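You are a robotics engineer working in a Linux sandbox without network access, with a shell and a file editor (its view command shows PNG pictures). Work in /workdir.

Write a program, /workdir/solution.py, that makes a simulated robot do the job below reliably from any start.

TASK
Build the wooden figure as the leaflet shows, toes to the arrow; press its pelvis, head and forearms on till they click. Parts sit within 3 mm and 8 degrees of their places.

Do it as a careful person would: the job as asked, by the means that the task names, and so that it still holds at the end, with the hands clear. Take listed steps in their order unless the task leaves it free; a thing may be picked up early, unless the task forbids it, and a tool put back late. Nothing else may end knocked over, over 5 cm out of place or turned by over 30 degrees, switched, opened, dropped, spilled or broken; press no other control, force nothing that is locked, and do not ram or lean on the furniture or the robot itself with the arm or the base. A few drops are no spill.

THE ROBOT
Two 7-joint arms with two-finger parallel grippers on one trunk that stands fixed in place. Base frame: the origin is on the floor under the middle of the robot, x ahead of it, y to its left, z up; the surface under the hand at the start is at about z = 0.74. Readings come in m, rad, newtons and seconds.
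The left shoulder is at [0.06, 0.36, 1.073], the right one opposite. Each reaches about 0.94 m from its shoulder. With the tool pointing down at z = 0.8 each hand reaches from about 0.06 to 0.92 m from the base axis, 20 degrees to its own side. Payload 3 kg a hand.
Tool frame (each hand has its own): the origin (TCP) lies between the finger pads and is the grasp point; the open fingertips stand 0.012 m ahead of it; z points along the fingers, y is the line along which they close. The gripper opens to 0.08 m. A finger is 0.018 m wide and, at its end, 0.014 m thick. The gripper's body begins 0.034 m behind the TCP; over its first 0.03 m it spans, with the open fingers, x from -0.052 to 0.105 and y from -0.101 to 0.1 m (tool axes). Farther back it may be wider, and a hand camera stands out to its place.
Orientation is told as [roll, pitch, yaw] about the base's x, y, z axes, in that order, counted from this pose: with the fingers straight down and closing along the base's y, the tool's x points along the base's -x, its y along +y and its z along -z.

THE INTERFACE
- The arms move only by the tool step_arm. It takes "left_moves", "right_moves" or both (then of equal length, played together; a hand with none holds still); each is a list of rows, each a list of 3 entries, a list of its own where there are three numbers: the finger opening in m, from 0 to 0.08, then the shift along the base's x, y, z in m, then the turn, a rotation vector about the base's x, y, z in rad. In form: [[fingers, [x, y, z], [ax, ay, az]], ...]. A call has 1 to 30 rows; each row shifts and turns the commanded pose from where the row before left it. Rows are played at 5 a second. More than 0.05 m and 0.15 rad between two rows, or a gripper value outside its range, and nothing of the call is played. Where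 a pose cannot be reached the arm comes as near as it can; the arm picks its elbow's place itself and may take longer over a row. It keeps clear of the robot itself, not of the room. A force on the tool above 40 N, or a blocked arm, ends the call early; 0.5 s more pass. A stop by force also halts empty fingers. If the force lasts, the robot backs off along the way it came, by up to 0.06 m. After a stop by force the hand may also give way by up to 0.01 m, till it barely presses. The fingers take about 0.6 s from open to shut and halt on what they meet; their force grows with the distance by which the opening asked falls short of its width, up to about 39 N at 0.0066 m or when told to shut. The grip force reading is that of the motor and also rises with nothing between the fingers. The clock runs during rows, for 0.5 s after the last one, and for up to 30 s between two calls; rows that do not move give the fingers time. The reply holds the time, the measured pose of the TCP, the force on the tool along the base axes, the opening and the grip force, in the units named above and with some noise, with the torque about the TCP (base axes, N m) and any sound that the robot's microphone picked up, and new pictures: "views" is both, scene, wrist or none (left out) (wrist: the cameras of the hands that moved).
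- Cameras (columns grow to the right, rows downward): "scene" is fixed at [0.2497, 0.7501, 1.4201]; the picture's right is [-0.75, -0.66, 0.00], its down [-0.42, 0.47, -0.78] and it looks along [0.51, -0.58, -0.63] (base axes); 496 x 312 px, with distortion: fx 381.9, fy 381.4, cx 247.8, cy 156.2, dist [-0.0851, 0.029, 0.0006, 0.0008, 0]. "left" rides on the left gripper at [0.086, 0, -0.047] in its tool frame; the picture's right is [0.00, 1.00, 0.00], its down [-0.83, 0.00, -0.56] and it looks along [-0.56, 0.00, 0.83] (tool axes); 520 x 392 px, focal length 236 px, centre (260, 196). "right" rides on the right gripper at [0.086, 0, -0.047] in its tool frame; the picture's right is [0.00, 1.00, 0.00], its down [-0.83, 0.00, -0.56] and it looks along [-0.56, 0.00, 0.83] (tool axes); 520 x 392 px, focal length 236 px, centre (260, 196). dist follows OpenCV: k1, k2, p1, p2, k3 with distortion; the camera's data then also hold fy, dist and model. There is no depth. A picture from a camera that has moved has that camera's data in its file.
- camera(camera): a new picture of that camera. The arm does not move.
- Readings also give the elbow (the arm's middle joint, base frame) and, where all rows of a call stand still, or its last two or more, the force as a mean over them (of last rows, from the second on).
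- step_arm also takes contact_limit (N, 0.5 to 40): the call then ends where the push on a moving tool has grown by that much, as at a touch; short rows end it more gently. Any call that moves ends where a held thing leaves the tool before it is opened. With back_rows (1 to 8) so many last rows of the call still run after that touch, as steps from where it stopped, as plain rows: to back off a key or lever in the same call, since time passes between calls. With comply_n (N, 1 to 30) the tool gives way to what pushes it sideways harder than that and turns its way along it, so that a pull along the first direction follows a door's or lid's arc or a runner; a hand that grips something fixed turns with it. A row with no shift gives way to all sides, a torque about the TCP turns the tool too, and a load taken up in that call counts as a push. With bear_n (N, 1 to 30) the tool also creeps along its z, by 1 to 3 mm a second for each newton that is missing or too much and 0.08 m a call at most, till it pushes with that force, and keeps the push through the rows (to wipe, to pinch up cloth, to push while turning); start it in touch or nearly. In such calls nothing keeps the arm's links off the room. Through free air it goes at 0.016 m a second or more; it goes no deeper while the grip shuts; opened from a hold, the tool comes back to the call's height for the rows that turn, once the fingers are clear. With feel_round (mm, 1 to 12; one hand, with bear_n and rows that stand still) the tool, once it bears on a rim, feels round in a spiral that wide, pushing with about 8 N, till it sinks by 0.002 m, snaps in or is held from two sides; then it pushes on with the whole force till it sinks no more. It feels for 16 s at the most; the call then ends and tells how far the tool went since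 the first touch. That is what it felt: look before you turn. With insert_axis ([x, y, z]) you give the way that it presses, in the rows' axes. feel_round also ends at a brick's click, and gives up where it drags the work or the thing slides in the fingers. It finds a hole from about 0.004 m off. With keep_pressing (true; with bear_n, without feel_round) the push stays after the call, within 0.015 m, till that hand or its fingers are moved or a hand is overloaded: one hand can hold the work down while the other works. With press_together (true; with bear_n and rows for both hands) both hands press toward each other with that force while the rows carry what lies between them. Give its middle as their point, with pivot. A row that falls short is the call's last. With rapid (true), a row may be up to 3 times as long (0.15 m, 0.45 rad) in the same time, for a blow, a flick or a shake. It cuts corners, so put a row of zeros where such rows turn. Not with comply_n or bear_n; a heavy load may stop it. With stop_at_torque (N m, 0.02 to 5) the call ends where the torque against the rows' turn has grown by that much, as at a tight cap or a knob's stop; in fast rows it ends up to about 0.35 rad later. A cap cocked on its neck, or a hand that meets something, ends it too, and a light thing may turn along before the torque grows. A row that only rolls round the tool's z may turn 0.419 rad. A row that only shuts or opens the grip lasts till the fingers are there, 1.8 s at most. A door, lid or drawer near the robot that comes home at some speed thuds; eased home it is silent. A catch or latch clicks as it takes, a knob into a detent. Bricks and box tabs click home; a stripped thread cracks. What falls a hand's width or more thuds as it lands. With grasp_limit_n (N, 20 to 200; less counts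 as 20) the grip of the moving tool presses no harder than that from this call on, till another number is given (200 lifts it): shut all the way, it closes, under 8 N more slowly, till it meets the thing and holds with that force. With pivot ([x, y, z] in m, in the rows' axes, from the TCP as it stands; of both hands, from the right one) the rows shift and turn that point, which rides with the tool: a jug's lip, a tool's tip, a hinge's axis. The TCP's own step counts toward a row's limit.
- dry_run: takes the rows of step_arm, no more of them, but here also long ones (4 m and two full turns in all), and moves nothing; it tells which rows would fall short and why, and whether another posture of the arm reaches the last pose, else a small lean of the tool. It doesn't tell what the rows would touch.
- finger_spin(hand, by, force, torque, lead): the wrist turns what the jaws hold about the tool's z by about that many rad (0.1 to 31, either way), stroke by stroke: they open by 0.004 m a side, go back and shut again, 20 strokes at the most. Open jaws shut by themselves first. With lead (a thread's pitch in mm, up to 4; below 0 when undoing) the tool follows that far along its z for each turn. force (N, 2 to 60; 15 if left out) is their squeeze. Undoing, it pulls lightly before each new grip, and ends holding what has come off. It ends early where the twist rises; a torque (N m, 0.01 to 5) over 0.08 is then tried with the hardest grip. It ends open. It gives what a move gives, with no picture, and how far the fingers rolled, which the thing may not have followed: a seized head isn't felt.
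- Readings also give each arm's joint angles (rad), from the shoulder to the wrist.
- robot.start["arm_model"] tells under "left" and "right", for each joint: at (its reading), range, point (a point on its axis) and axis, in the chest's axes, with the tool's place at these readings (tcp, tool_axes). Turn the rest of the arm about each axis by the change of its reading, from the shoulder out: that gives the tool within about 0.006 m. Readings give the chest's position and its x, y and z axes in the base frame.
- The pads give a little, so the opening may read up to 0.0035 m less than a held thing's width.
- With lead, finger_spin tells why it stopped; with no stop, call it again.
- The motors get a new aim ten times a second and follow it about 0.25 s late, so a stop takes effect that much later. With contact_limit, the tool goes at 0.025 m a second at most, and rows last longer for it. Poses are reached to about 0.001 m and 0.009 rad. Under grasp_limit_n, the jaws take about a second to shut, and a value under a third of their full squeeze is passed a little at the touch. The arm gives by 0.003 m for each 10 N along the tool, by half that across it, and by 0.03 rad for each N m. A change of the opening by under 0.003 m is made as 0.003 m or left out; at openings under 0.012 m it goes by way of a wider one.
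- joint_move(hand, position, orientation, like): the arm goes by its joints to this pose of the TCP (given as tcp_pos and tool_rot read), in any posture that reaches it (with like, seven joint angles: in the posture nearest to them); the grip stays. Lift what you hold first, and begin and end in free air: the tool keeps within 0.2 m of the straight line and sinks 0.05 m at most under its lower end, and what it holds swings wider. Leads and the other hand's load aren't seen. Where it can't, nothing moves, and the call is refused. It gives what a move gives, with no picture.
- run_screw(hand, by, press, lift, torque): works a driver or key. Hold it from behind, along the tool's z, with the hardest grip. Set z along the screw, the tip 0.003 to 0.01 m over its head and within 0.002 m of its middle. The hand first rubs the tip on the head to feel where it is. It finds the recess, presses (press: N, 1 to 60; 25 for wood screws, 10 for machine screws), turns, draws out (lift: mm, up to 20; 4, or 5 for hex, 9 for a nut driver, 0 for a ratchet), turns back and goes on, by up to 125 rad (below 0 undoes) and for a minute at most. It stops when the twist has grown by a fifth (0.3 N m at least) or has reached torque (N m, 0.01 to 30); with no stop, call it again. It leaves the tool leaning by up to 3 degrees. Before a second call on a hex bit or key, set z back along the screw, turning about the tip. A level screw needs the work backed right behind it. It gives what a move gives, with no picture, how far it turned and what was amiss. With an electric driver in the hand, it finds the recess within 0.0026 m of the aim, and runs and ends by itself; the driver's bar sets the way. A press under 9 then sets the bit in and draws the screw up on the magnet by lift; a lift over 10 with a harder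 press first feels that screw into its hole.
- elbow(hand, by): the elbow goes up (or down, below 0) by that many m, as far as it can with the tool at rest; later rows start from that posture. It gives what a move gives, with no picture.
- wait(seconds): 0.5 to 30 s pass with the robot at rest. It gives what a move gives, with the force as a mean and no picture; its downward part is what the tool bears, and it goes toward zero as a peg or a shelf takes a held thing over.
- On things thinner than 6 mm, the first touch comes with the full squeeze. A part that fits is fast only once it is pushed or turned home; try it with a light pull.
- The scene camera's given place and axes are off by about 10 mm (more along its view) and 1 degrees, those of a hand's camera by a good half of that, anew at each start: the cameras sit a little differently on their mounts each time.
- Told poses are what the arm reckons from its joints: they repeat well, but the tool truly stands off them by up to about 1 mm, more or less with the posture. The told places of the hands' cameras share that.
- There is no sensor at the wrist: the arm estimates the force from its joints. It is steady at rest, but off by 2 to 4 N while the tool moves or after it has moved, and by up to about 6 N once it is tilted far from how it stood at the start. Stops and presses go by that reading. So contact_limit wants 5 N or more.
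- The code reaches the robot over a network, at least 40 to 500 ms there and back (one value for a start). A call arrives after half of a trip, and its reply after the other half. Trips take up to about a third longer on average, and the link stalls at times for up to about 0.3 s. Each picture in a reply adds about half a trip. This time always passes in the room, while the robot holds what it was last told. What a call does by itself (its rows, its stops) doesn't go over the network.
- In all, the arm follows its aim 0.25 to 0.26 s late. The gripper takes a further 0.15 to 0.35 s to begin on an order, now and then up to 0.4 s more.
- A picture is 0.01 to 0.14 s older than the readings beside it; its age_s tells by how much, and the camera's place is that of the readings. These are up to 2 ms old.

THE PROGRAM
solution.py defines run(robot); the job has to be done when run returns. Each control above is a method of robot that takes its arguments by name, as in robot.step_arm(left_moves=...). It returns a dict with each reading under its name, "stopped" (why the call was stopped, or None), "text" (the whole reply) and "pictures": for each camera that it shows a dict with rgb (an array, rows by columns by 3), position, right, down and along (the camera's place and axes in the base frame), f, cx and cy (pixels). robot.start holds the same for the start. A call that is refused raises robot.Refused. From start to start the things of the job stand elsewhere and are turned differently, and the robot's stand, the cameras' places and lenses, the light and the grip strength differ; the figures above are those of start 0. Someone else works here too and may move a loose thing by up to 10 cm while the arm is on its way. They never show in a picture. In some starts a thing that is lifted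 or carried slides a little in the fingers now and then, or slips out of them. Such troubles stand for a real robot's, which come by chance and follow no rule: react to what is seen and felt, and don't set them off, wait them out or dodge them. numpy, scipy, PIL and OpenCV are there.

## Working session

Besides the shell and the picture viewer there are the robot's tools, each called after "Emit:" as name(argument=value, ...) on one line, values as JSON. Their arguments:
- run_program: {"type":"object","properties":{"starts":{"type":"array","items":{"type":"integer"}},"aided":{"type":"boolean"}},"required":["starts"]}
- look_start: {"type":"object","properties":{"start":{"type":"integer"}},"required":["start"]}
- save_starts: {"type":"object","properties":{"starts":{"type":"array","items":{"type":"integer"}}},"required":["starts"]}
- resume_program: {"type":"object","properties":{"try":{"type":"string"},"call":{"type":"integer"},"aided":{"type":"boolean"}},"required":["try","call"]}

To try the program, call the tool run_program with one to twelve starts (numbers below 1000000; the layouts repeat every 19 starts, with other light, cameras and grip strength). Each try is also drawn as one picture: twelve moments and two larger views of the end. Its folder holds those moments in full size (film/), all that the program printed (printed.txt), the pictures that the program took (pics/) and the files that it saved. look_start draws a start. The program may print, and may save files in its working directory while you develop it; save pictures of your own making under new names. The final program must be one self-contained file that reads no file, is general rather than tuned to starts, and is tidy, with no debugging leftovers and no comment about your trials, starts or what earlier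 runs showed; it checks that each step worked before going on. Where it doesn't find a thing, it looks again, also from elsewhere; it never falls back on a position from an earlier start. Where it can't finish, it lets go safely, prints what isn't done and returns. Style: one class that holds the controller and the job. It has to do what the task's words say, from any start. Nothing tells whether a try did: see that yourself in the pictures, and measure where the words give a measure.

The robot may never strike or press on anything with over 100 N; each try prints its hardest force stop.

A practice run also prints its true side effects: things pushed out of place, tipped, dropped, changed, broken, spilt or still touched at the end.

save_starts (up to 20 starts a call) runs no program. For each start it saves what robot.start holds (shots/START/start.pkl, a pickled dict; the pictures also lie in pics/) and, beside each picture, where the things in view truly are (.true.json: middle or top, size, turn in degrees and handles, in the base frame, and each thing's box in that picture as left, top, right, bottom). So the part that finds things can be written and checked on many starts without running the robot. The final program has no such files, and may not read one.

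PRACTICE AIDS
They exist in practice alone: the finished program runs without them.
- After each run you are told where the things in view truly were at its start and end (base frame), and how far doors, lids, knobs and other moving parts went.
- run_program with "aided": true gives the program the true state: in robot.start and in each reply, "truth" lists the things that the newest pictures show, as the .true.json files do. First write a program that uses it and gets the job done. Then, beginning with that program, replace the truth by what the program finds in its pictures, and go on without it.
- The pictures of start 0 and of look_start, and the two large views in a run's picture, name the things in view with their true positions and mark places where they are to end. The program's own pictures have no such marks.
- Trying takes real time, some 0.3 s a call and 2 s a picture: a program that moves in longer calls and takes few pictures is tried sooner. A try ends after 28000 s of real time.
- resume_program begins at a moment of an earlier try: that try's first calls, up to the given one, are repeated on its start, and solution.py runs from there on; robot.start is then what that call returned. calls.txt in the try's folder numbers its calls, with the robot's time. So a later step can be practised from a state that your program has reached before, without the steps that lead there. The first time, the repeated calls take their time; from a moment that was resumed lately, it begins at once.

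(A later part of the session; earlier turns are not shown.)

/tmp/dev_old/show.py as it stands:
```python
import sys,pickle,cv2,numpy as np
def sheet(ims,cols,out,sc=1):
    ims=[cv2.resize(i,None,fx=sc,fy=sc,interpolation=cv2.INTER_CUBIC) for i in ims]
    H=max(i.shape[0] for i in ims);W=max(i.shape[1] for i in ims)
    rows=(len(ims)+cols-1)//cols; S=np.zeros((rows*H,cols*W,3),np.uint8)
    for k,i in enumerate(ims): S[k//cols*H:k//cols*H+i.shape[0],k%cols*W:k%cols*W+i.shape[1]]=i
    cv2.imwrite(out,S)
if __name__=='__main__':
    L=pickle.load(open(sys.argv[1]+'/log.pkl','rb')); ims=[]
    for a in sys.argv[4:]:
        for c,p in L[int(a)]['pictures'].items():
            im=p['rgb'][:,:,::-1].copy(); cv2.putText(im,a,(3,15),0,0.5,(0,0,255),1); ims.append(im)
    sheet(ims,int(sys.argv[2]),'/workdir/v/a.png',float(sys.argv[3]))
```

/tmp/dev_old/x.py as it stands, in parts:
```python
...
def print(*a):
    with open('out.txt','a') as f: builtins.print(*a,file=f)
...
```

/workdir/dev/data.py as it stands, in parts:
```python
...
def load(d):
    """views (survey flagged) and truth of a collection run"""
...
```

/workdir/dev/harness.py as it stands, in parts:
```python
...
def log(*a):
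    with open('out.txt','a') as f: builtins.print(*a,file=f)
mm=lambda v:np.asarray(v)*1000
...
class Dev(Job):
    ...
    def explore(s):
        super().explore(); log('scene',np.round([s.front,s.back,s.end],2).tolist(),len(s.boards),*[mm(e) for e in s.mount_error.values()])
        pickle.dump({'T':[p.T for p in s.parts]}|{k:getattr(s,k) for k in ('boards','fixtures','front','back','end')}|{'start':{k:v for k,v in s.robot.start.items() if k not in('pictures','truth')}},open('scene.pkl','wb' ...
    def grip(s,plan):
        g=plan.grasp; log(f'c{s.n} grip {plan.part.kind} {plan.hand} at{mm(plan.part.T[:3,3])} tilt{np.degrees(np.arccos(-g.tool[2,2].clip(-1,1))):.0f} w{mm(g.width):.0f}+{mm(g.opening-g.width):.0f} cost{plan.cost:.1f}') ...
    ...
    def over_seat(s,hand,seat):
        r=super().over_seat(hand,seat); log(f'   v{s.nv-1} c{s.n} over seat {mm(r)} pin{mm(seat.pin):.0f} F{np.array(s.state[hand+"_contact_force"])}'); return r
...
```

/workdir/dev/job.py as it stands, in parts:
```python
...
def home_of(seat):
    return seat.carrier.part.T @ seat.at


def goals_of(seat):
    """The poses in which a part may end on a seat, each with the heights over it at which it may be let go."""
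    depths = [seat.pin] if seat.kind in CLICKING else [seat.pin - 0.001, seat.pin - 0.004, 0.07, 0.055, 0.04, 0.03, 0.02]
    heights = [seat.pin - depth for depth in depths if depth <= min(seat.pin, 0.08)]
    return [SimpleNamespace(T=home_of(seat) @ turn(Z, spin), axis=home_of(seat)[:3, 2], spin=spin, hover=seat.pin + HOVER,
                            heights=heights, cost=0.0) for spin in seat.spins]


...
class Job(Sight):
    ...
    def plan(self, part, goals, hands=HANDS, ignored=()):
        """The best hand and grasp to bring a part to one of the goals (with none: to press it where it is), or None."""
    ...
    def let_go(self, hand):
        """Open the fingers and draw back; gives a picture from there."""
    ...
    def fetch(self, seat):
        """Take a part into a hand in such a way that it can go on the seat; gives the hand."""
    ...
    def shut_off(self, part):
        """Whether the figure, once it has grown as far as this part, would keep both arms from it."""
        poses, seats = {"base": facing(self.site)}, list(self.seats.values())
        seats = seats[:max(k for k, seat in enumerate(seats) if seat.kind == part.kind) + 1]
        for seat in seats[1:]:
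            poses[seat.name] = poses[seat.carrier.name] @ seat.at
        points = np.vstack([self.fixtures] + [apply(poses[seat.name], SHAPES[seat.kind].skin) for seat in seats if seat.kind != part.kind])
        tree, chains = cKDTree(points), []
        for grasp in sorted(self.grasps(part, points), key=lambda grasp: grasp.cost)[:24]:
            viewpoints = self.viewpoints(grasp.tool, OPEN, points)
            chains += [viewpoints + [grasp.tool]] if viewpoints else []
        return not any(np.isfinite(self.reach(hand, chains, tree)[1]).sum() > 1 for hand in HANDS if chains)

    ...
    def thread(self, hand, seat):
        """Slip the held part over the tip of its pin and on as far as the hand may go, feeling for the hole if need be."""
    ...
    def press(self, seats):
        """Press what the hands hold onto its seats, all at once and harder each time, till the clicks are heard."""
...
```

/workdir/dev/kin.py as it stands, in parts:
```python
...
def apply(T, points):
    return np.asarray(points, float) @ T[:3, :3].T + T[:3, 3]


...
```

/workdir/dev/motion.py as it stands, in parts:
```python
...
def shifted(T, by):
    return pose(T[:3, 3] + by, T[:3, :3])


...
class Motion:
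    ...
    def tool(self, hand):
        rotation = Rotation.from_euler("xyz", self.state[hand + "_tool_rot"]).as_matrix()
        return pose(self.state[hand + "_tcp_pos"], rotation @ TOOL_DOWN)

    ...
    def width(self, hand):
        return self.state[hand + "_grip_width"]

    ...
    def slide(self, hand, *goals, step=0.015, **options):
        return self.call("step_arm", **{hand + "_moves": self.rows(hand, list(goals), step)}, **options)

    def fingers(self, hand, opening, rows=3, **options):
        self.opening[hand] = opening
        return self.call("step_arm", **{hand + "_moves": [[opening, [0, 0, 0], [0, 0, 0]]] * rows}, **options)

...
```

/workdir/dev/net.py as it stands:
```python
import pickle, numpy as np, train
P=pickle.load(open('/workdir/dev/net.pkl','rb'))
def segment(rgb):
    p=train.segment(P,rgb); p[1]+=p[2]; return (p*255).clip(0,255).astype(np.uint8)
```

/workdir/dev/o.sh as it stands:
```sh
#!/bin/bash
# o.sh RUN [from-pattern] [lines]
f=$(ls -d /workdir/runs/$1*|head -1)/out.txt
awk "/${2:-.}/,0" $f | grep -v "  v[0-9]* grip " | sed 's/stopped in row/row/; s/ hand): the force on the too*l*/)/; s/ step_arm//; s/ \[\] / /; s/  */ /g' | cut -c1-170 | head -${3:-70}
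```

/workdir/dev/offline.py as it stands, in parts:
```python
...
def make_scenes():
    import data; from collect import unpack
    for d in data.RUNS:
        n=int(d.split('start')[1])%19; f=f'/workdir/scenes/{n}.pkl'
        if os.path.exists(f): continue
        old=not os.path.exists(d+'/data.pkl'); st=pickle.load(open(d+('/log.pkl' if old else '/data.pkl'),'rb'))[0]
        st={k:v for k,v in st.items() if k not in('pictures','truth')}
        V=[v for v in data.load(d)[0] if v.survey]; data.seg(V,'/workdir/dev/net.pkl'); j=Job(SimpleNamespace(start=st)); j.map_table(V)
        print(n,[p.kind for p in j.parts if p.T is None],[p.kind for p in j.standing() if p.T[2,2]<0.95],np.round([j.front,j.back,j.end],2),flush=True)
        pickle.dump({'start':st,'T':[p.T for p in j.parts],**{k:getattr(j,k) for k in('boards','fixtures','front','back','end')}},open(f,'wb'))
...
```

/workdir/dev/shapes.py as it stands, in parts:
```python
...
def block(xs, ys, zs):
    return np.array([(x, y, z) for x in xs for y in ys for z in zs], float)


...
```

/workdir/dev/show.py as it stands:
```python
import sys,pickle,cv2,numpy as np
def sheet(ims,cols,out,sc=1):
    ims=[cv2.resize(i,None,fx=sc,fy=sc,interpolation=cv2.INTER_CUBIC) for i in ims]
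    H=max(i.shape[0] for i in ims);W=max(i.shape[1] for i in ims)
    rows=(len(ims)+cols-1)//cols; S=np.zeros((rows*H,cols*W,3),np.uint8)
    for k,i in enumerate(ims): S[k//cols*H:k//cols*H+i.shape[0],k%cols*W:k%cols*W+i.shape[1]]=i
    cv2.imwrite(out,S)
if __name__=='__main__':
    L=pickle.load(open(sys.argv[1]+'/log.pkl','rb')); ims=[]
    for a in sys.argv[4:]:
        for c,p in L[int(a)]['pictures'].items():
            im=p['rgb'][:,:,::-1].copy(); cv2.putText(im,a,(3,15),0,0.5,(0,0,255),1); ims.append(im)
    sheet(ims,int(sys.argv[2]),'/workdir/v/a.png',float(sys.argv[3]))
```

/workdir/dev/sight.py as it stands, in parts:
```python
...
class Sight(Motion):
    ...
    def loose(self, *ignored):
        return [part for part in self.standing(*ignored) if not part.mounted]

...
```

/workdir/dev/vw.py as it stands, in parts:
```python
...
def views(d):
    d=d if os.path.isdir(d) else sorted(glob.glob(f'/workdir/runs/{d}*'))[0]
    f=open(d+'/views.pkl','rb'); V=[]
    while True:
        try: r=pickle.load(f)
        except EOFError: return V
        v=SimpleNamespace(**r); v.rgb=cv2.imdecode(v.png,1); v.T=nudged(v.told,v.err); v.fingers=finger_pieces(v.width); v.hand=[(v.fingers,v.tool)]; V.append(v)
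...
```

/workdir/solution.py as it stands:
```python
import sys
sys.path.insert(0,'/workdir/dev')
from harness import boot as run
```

View /workdir/v/a.png

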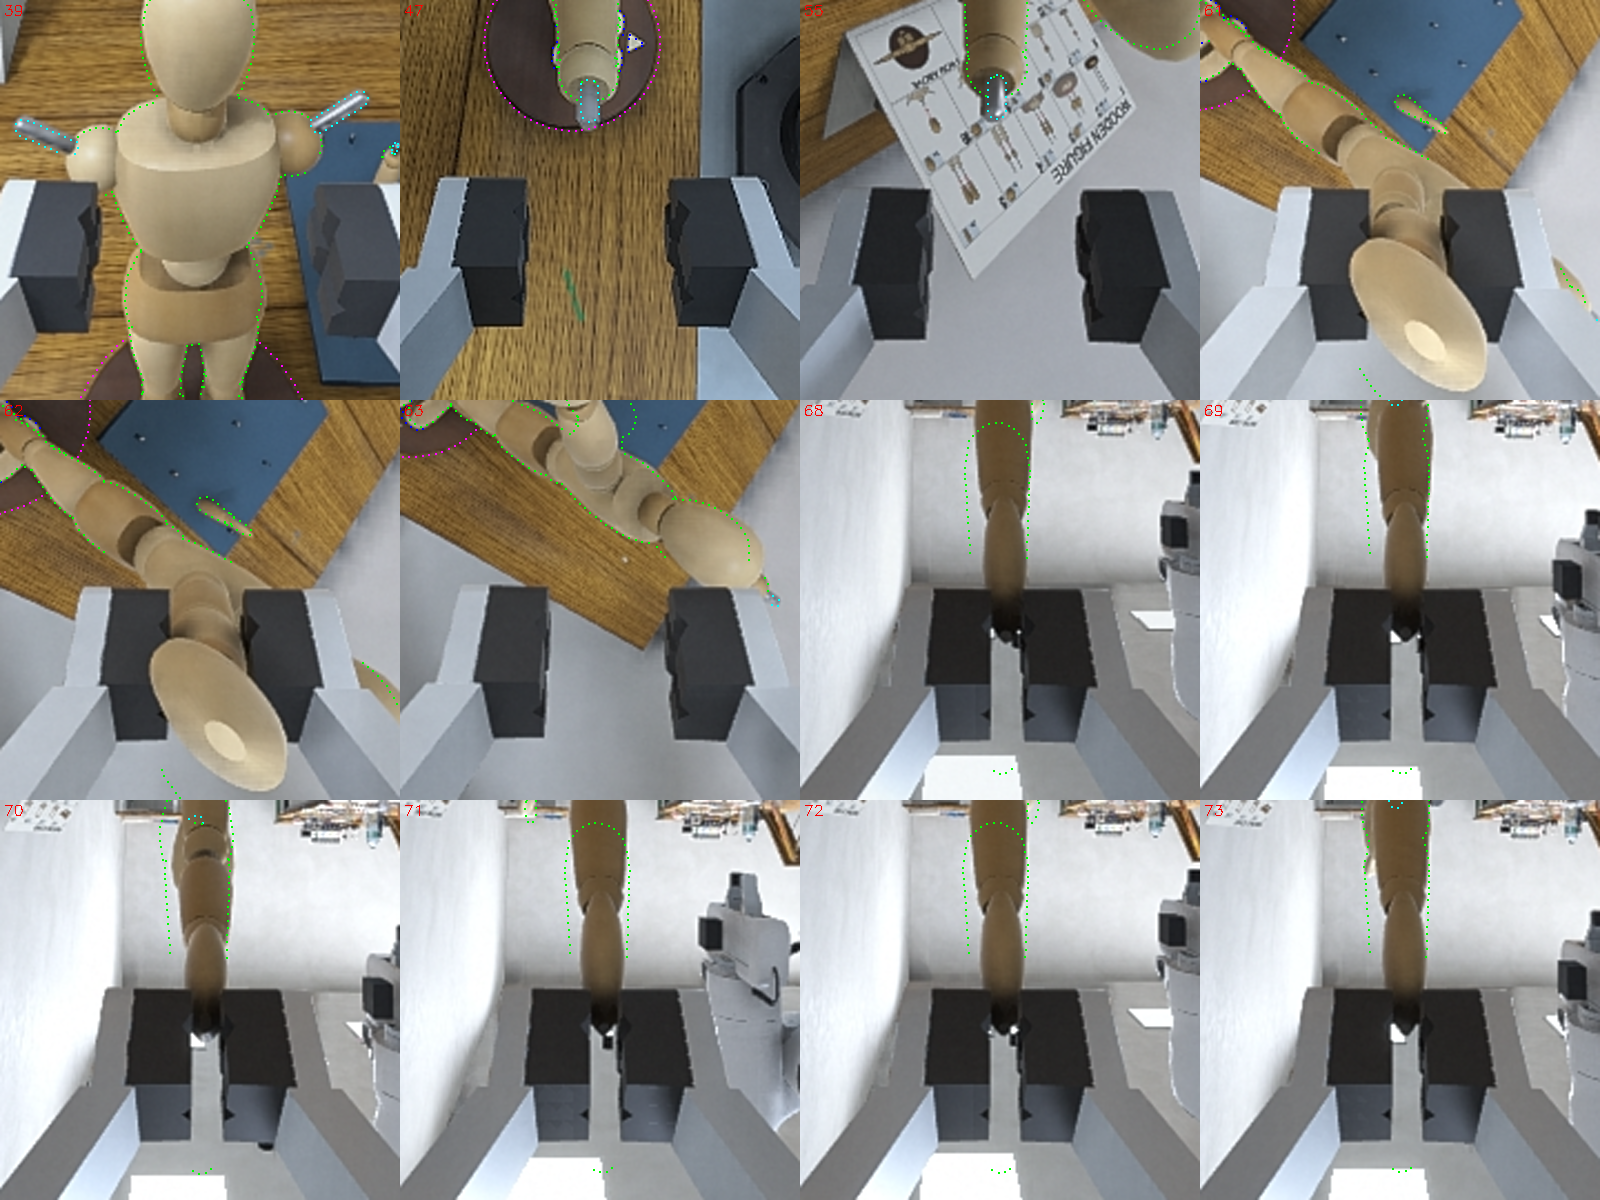

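```bash
cd /workdir/dev; cat > x2.py <<'E'
from harness import *
class Ex(Boot):
    def tell(s,hand,w,r,seat=None):
        t=s.state['truth']; b=[x for x in t if x['name']=='figure base']; f=[x for x in t if 'forearm' in x['name']]; u=[x for x in t if 'head' in x['name']]
        log('  >>',w,str(r['stopped'])[:30],mm(Job.over_seat(s,hand,seat)) if seat else mm(s.tool(hand)[:3,3]),'F',np.array(s.state[hand+'_contact_force']),'w%.1f'%mm(s.width(hand)),*[(x['centre'],x['tilt']) for x in b+u+f])
    def build(s,first):
        s.step=first; seat=s.seats['left forearm']; hand=s.fetch(seat); s.thread(hand,seat); ax=home_of(seat)[:3,2]
        for k in range(9):
            r=s.slide(hand,shifted(s.tool(hand),-0.0012*ax),step=0.0006,contact_limit=15,views='both'); s.tell(hand,k,r,seat)
            if s.clicks: break
        part=s.held[hand]; seat.part,part.mounted,part.T=part,True,home_of(seat); s.let_go(hand); s.tell(hand,'off',r)
        seat=s.seats['right forearm']; part=[p for p in s.loose() if p.kind=='forearm'][0]; plan=s.plan(part,goals_of(seat)); s.grip(plan); hand=plan.hand
        r=s.fingers(hand,0.0,1,views='wrist'); s.tell(hand,'shut',r)
        for k in range(6):
            r=s.slide(hand,shifted(s.tool(hand),0.005*Z),step=0.005,views='wrist'); s.tell(hand,k,r)
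def run(robot):
    import harness; harness.run(robot,Ex)
E
echo "016_start57 22" > resume.txt
printf "import sys\nsys.path.insert(0,'/workdir/dev')\nfrom x2 import run\n" > ../solution.py; head -1 ../runs/016*/calls.txt; grep "^439 " ../runs/016*/calls.txt
```

```text
1 2.0 s joint_move
439 962.5 s joint_move
```

Emit:
resume_program(try="016_start57", call=439, aided=true)

```text
start 57: the program ran to its end; ended at 1037 s after 41 calls; force stops 0; side effects: fig fore0 is still touched; picture: runs/017_start57/film.png
truly, at the start (base frame, m): figure base middle [0.88, 0.034, 0.832], turned -132.0 degrees; figure foot middle [0.578, 0.256, 0.747], turned -45.0 degrees; figure shin middle [0.674, 0.221, 0.769], turned -12.0 degrees; knee ball middle [0.665, 0.416, 0.747], turned -174.0 degrees; figure thigh middle [0.743, 0.311, 0.777], turned -125.0 degrees; figure foot middle [0.611, 0.089, 0.747], turned -109.0 degrees; figure shin middle [0.706, 0.111, 0.769], turned 148.0 degrees; knee ball middle [0.621, 0.189, 0.747], turned 153.0 degrees; figure thigh middle [0.677, 0.173, 0.769], turned 14.0 degrees; waist ball middle [0.818, 0.184, 0.748], turned -92.0 degrees; figure chest middle [0.565, -0.15, 0.77], turned 105.0 degrees; figure neck middle [0.532, -0.367, 0.746], turned 135.0 degrees; upper arm middle [0.714, 0.068, 0.77], turned 77.0 degrees; upper arm middle [0.754, -0.165, 0.778], turned 93.0 degrees; figure pelvis middle [0.556, -0.045, 0.75], turned 45.0 degrees; figure head middle [0.64, -0.382, 0.753], turned -5.0 degrees
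truly, at the end (base frame, m): figure base middle [0.596, 0.0, 0.832], turned -90.0 degrees; figure foot middle [0.584, -0.014, 0.769], turned -91.0 degrees; figure shin middle [0.596, 0.014, 0.806], turned -2.0 degrees; knee ball middle [0.596, 0.014, 0.842], turned 172.0 degrees; figure thigh middle [0.596, 0.014, 0.878], turned -163.0 degrees; figure foot middle [0.584, 0.013, 0.769], turned -88.0 degrees; figure shin middle [0.596, -0.014, 0.806], turned 137.0 degrees; knee ball middle [0.596, -0.015, 0.842], turned 161.0 degrees; figure thigh middle [0.596, -0.015, 0.878], turned -17.0 degrees; waist ball middle [0.596, 0.0, 0.948], turned -100.0 degrees; figure chest middle [0.596, 0.0, 0.986], turned 95.0 degrees; upper arm middle [0.591, 0.059, 1.022], turned 108.0 degrees; upper arm middle [0.602, -0.059, 1.022], turned 18.0 degrees; figure pelvis middle [0.596, 0.0, 0.971], turned 90.0 degrees; figure head middle [0.596, -0.001, 1.044], turned 151.0 degrees; figure forearm middle [0.646, -0.229, 0.813], turned -93.0 degrees
done 480 10 1036.4
```

```bash
cd /workdir/runs; grep ">>\|heard\|STUCK\|Error\|^c" 017*/out.txt | cut -c1-260
```

```text
c439 grip forearm right at[ 643.6 -289.1  749. ] tilt50 w12+16 cost2.8
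  >> 0 None [-0.5  1.2  2.5] F [-2.3  3.5  2.5] w12.5 ([0.596, 0.0, 0.832], 0) ([0.596, -0.001, 1.044], 1) ([0.646, -0.229, 0.783], 0)
  >> 1 None [-0.7  1.3  2. ] F [-2.2  4.3  3.4] w12.5 ([0.596, -0.001, 0.832], 0) ([0.596, -0.002, 1.044], 1) ([0.646, -0.229, 0.783], 0)
   c464 step_arm lim=15 None ['heard: snap'] r F[-2.2  4.4  4.3] p[ 587.7   94.8 1055. ]
  >> 2 None [-0.5  1.8  0.4] F [-2.2  4.4  4.3] w12.5 ([0.596, -0.001, 0.832], 0) ([0.596, -0.003, 1.044], 2) ([0.646, -0.229, 0.783], 0)
  >> off None [ 549.9  101.1 1099. ] F [-2.9  2.  -0.1] w20.5 ([0.596, 0.0, 0.832], 0) ([0.596, -0.001, 1.044], 1)
c466 grip forearm right at[ 646.7 -229.2  748.4] tilt0 w8+16 cost0.0
  >> shut None [ 646.2 -229.4  805.2] F [-1.1  0.3  0.8] w7.4 ([0.596, 0.0, 0.832], 0) ([0.596, -0.001, 1.044], 1) ([0.646, -0.229, 0.784], 0)
  >> 0 None [ 646.4 -229.3  810.1] F [-2.1  0.1 -0.4] w7.4 ([0.596, 0.0, 0.832], 0) ([0.596, -0.001, 1.044], 1) ([0.646, -0.229, 0.789], 0)
  >> 1 None [ 646.4 -229.1  815.4] F [-1.6  0.6 -0.1] w7.4 ([0.596, 0.0, 0.832], 0) ([0.596, -0.001, 1.044], 1) ([0.646, -0.229, 0.794], 0)
  >> 2 None [ 646.2 -229.2  819.9] F [-1.3  1.1  0.2] w7.4 ([0.596, 0.0, 0.832], 0) ([0.596, -0.001, 1.044], 1) ([0.646, -0.229, 0.799], 0)
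  >> 3 None [ 646.3 -229.2  824.9] F [-1.3  0.7  0.8] w7.4 ([0.596, 0.0, 0.832], 0) ([0.596, -0.001, 1.044], 1) ([0.646, -0.229, 0.804], 0)
  >> 4 None [ 646.2 -229.   830.3] F [-1.8  0.9  0.6] w7.4 ([0.596, 0.0, 0.832], 0) ([0.596, -0.001, 1.044], 1) ([0.646, -0.229, 0.809], 0)
  >> 5 None [ 646.2 -229.   834.7] F [-2.2  1.   0.1] w7.4 ([0.596, 0.0, 0.832], 0) ([0.596, -0.001, 1.044], 1) ([0.646, -0.229, 0.813], 0)
```

```bash
cd /workdir/dev; export OPENBLAS_NUM_THREADS=1
python3 - <<'E'
from vw import *
for run in ('016','017'):
  V=views(run); last={}
  for i,v in enumerate(V):
    for t in v.truth or []:
        n=t['name']
        if n in('figure head','figure neck','figure chest','waist ball','figure pelvis') and t['centre'][2]>0.9 and not (v.held and v.held[0] in n):
            key=(tuple(t['foot_top_z']),t['tilt'])
            if last.get(n)!=key: print(run,i,n,t['centre'],key); last[n]=key
  print([ (t['centre'],t['tilt'],t['yaw']) for t in V[-3].truth if 'arm' in t['name']])
E
```

```text
016 7 figure pelvis [0.596, 0.0, 0.971] ((0.908, 1.035), 0)
016 15 waist ball [0.596, 0.0, 0.948] ((0.94, 0.957), 0)
016 23 figure chest [0.596, 0.0, 0.986] ((0.957, 1.016), 0)
016 31 waist ball [0.596, 0.0, 0.948] ((0.939, 0.956), 0)
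016 31 figure chest [0.596, 0.0, 0.986] ((0.956, 1.016), 0)
016 31 figure neck [0.597, 0.0, 1.014] ((1.008, 1.02), 0)
016 39 figure head [0.596, 0.0, 1.042] ((1.021, 1.063), 1)
016 46 waist ball [0.596, 0.0, 0.948] ((0.939, 0.957), 0)
016 54 figure neck [0.596, 0.0, 1.014] ((1.008, 1.021), 0)
016 55 waist ball [0.596, 0.0, 0.948] ((0.939, 0.956), 0)
016 55 figure neck [0.596, 0.0, 1.014] ((1.008, 1.02), 0)
016 62 waist ball [0.596, 0.0, 0.948] ((0.939, 0.957), 0)
016 69 waist ball [0.596, 0.006, 0.95] ((0.941, 0.959), 2)
016 69 figure chest [0.595, 0.007, 0.988] ((0.957, 1.019), 2)
016 69 figure neck [0.595, 0.007, 1.016] ((1.01, 1.022), 2)
016 69 figure pelvis [0.595, 0.006, 0.973] ((0.908, 1.037), 2)
016 69 figure head [0.595, 0.008, 1.044] ((1.023, 1.064), 1)
016 70 waist ball [0.594, 0.023, 0.954] ((0.943, 0.964), 6)
016 70 figure chest [0.594, 0.027, 0.992] ((0.957, 1.026), 6)
016 70 figure neck [0.593, 0.03, 1.02] ((1.013, 1.027), 6)
016 70 figure pelvis [0.594, 0.025, 0.977] ((0.911, 1.043), 6)
016 70 figure head [0.593, 0.033, 1.047] ((1.025, 1.07), 5)
016 71 waist ball [0.597, 0.0, 0.948] ((0.939, 0.957), 0)
016 71 figure chest [0.597, 0.0, 0.986] ((0.956, 1.016), 0)
016 71 figure neck [0.597, 0.0, 1.014] ((1.008, 1.02), 0)
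016 71 figure pelvis [0.597, 0.0, 0.971] ((0.908, 1.035), 0)
016 71 figure head [0.597, 0.0, 1.042] ((1.021, 1.063), 1)
016 73 waist ball [0.597, 0.0, 0.948] ((0.939, 0.956), 0)
016 74 waist ball [0.597, 0.001, 0.948] ((0.939, 0.957), 0)
[([0.595, 0.06, 1.022], 53, 75.0), ([0.598, -0.058, 1.022], 50, 14.0), ([0.905, 0.008, 0.746], 94, -83.0), ([0.593, 0.111, 1.053], 64, -81.0)]
017 0 waist ball [0.596, 0.0, 0.948] ((0.939, 0.956), 0)
017 0 figure chest [0.596, 0.0, 0.986] ((0.956, 1.016), 0)
017 0 figure pelvis [0.596, 0.0, 0.971] ((0.908, 1.035), 0)
017 0 figure head [0.596, -0.001, 1.044] ((1.023, 1.065), 1)
017 3 figure neck [0.596, 0.0, 1.014] ((1.008, 1.02), 0)
017 6 waist ball [0.596, 0.0, 0.948] ((0.939, 0.957), 0)
[([0.591, 0.059, 1.022], 52, 108.0), ([0.602, -0.059, 1.022], 51, 18.0)]
```

```bash
cd /workdir/dev; rm resume.txt; cat > x2.py <<'E'
from harness import *
class Ex(Boot):
    def build(s,first): s.explore()
def run(robot):
    import harness; harness.run(robot,Ex)
E
```

```text
(no output)
```

Emit:
run_program(starts=[52,55,56], aided=true)

```text
start 52: the program ran to its end; ended at 70 s after 34 calls; force stops 0; side effects: none; picture: runs/018_start52/film.png
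truly, at the start (base frame, m): figure base middle [0.67, -0.167, 0.832], turned 163.0 degrees; figure foot middle [0.533, -0.012, 0.747], turned 154.0 degrees; figure shin middle [0.463, 0.094, 0.769], turned 115.0 degrees; knee ball middle [0.685, 0.165, 0.755], turned -38.0 degrees; figure thigh middle [0.439, 0.256, 0.769], turned -19.0 degrees; figure foot middle [0.607, 0.306, 0.747], turned -168.0 degrees; figure shin middle [0.484, -0.09, 0.769], turned 150.0 degrees; knee ball middle [0.547, 0.231, 0.747], turned -43.0 degrees; figure thigh middle [0.602, 0.361, 0.769], turned -104.0 degrees; waist ball middle [0.706, -0.301, 0.756], turned 179.0 degrees; figure chest middle [0.637, -0.485, 0.778], turned 85.0 degrees; figure neck middle [0.804, -0.143, 0.746], turned -58.0 degrees; upper arm middle [0.44, -0.287, 0.77], turned -31.0 degrees; upper arm middle [0.434, -0.081, 0.77], turned -71.0 degrees; figure pelvis middle [0.459, -0.42, 0.752], turned -62.0 degrees; figure head middle [0.794, -0.342, 0.753], turned -165.0 degrees
truly, at the end (base frame, m): figure base middle [0.67, -0.167, 0.832], turned 163.0 degrees; figure foot middle [0.533, -0.012, 0.747], turned 154.0 degrees; figure shin middle [0.463, 0.094, 0.769], turned 115.0 degrees; figure thigh middle [0.439, 0.256, 0.769], turned -19.0 degrees; figure foot middle [0.607, 0.306, 0.747], turned -168.0 degrees; figure shin middle [0.484, -0.09, 0.769], turned 150.0 degrees; knee ball middle [0.547, 0.231, 0.747], turned -43.0 degrees; figure thigh middle [0.602, 0.361, 0.769], turned -104.0 degrees; waist ball middle [0.706, -0.301, 0.756], turned 179.0 degrees; figure chest middle [0.637, -0.485, 0.778], turned 85.0 degrees; upper arm middle [0.44, -0.287, 0.77], turned -31.0 degrees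; upper arm middle [0.434, -0.081, 0.77], turned -71.0 degrees; figure pelvis middle [0.459, -0.42, 0.752], turned -62.0 degrees; figure head middle [0.794, -0.342, 0.753], turned -165.0 degrees; figure forearm middle [0.54, -0.44, 0.783], turned -90.0 degrees; figure forearm middle [0.54, -0.5, 0.783], turned -90.0 degrees
done 34 16 69.8

start 55: the program ran to its end; ended at 63 s after 34 calls; force stops 0; side effects: none; picture: runs/018_start55/film.png
truly, at the start (base frame, m): figure base middle [0.563, -0.082, 0.832], turned -117.0 degrees; figure foot middle [0.785, -0.003, 0.747], turned 180.0 degrees; figure shin middle [0.492, 0.08, 0.769], turned 90.0 degrees; knee ball middle [0.758, 0.285, 0.747], turned -110.0 degrees; figure thigh middle [0.72, 0.331, 0.769], turned -169.0 degrees; figure foot middle [0.772, 0.096, 0.747], turned -174.0 degrees; figure shin middle [0.539, 0.328, 0.769], turned 119.0 degrees; knee ball middle [0.477, 0.151, 0.747], turned -142.0 degrees; figure thigh middle [0.537, 0.164, 0.777], turned 176.0 degrees; waist ball middle [0.721, -0.095, 0.748], turned -151.0 degrees; figure chest middle [0.682, -0.492, 0.77], turned -170.0 degrees; figure neck middle [0.755, -0.326, 0.754], turned -106.0 degrees; upper arm middle [0.698, -0.021, 0.77], turned 21.0 degrees; upper arm middle [0.94, -0.361, 0.77], turned 34.0 degrees; figure pelvis middle [0.531, -0.252, 0.753], turned 66.0 degrees; figure head middle [0.836, -0.159, 0.753], turned 147.0 degrees
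truly, at the end (base frame, m): figure base middle [0.563, -0.082, 0.832], turned -117.0 degrees; figure foot middle [0.785, -0.003, 0.747], turned 180.0 degrees; figure shin middle [0.492, 0.08, 0.769], turned 90.0 degrees; knee ball middle [0.758, 0.285, 0.747], turned -110.0 degrees; figure thigh middle [0.72, 0.331, 0.769], turned -169.0 degrees; figure foot middle [0.772, 0.096, 0.747], turned -174.0 degrees; figure shin middle [0.539, 0.328, 0.769], turned 119.0 degrees; knee ball middle [0.477, 0.151, 0.747], turned -142.0 degrees; figure thigh middle [0.537, 0.164, 0.777], turned 176.0 degrees; waist ball middle [0.721, -0.095, 0.748], turned -151.0 degrees; figure chest middle [0.682, -0.492, 0.77], turned -170.0 degrees; figure neck middle [0.755, -0.326, 0.754], turned -106.0 degrees; upper arm middle [0.698, -0.021, 0.77], turned 21.0 degrees; upper arm middle [0.94, -0.361, 0.77], turned 34.0 degrees; figure pelvis middle [0.531, -0.252, 0.753], turned 66.0 degrees; figure head middle [0.836, -0.159, 0.753], turned 147.0 degrees
done 34 16 63.0

start 56: the program ran to its end; ended at 64 s after 34 calls; force stops 0; side effects: none; picture: runs/018_start56/film.png
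truly, at the start (base frame, m): figure base middle [0.574, 0.086, 0.832], turned -3.0 degrees; figure foot middle [0.513, 0.395, 0.747], turned -128.0 degrees; figure shin middle [0.553, 0.508, 0.769], turned 17.0 degrees; knee ball middle [0.841, 0.045, 0.747], turned -169.0 degrees; figure thigh middle [0.718, 0.378, 0.777], turned -133.0 degrees; figure foot middle [0.57, 0.253, 0.747], turned -102.0 degrees; figure shin middle [0.822, 0.13, 0.769], turned -47.0 degrees; knee ball middle [0.598, 0.414, 0.747], turned -16.0 degrees; figure thigh middle [0.488, 0.333, 0.769], turned -132.0 degrees; waist ball middle [0.569, -0.025, 0.748], turned -156.0 degrees; figure chest middle [0.746, -0.255, 0.778], turned 44.0 degrees; figure neck middle [0.593, -0.121, 0.746], turned 122.0 degrees; upper arm middle [0.61, -0.076, 0.77], turned 79.0 degrees; upper arm middle [0.654, -0.154, 0.778], turned 83.0 degrees; figure pelvis middle [0.724, 0.096, 0.75], turned -37.0 degrees; figure head middle [0.709, -0.063, 0.753], turned 118.0 degrees
truly, at the end (base frame, m): figure base middle [0.574, 0.086, 0.832], turned -3.0 degrees; figure foot middle [0.513, 0.395, 0.747], turned -128.0 degrees; figure shin middle [0.553, 0.508, 0.769], turned 17.0 degrees; knee ball middle [0.841, 0.045, 0.747], turned -169.0 degrees; figure thigh middle [0.718, 0.378, 0.777], turned -133.0 degrees; figure foot middle [0.57, 0.253, 0.747], turned -102.0 degrees; figure shin middle [0.822, 0.13, 0.769], turned -47.0 degrees; knee ball middle [0.598, 0.414, 0.747], turned -16.0 degrees; figure thigh middle [0.488, 0.333, 0.769], turned -132.0 degrees; waist ball middle [0.569, -0.025, 0.748], turned -156.0 degrees; figure chest middle [0.746, -0.255, 0.778], turned 44.0 degrees; figure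 neck middle [0.593, -0.121, 0.746], turned 122.0 degrees; upper arm middle [0.61, -0.076, 0.77], turned 79.0 degrees; upper arm middle [0.654, -0.154, 0.778], turned 83.0 degrees; figure pelvis middle [0.724, 0.096, 0.75], turned -37.0 degrees; figure head middle [0.709, -0.063, 0.753], turned 118.0 degrees
done 34 16 63.4
```

```bash
cd /workdir/dev; export OPENBLAS_NUM_THREADS=1; cat ../runs/018*/out.txt | cut -c1-200; cp ../runs/018_start52/scene.pkl ../scenes/14.pkl; cp ../runs/018_start55/scene.pkl ../scenes/17.pkl; cp ../runs/018_start56/scene.pkl ../scenes/18.pkl
cat > map.py <<'E'
import sys,pickle
from job import *
from show import sheet
def draw(sc,name):
    S=480; im=np.full((330,560,3),255,np.uint8); P=lambda p:np.column_stack([(0.5-p[:,1])*S,(1.05-p[:,0])*S]).astype(np.int32)
    im=np.full((370,560,3),255,np.uint8)
    cv2.polylines(im,[P(np.array([[sc['front'],0.6],[sc['front'],sc['end']],[sc['back'],sc['end']],[sc['back'],0.6]]))],False,(0,0,0))
    for T,h in sc['boards']: cv2.fillConvexPoly(im,cv2.convexHull(P(apply(T,block([-h[0],h[0]],[-h[1],h[1]],[0])))),(190,210,240))
    for p in P(sc['fixtures']): cv2.circle(im,tuple(p),1,(150,150,150),-1)
    for k,T in zip(STOCK,sc['T']):
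        if T is None: continue
        for pc in SHAPES[k].pieces: cv2.fillConvexPoly(im,cv2.convexHull(P(apply(T,pc.corners))),{WOOD:(200,120,0),DISC:(100,60,60),PRINT:(255,255,255)}.get(pc.material,(0,0,0)))
        cv2.putText(im,k[:4],tuple(P(T[None,:3,3])[0]+[4,-4]),0,0.35,(200,0,0),1)
    for x in (0.4,0.6,0.8): cv2.drawMarker(im,tuple(P(np.array([[x,0]]))[0]),(0,150,0),0,8)
    cv2.putText(im,name,(3,20),0,0.7,(0,0,255),2); return im
if __name__=='__main__': sheet([draw(pickle.load(open(f'/workdir/scenes/{n}.pkl','rb')),str(n)) for n in eval(sys.argv[1])],3,'/workdir/v/a.png')
E
python3 - <<'E'
import pickle
for n,r in ((11,'012_start49'),(12,'013_start50')):
    s=pickle.load(open(f'/workdir/runs/{r}/scene.pkl','rb')); print(s.keys())
    from shapes import STOCK
    P=list(s['parts']); T=[]
    for k in STOCK:
        p=next((p for p in P if p.kind==k),None); T.append(p.T if p else None); P=[q for q in P if q is not p]
    print([k for k,t in zip(STOCK,T) if t is None])
    s['T']=T; s['start'].pop('truth',None); del s['parts']; pickle.dump(s,open(f'/workdir/scenes/{n}.pkl','wb'))
E
python3 map.py '[1,4,5,6,7,8,9,10,15,16,17,18]'
```

```text
v16 stock missing [] lying ['pelvis', 'head']
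scene [0.39, 1.11, -0.72] 2 [ 4.7  4.4 -6.4 -3.4 -7.2 -2.8] [-1.1 -8.   6.2 11.7 -7.7  4.8]
v16 stock missing [] lying ['pelvis', 'head']
scene [0.44, 1.17, -0.62] 2 [-3.6  1.2 -9.4 -1.8  2.5 -7.4] [ 2.8  4.9 -2.5 -2.4  5.7  8.3]
v16 stock missing [] lying ['pelvis', 'head']
scene [0.44, 1.17, -0.52] 2 [ 2.9 -7.2  0.8  7.5 -0.5  6.4] [-4.2 -0.2 -0.9  7.5  2.4 -8.3]
dict_keys(['parts', 'boards', 'fixtures', 'front', 'back', 'end', 'mount_error', 'start'])
[]
dict_keys(['parts', 'boards', 'fixtures', 'front', 'back', 'end', 'mount_error', 'start'])
[]
```

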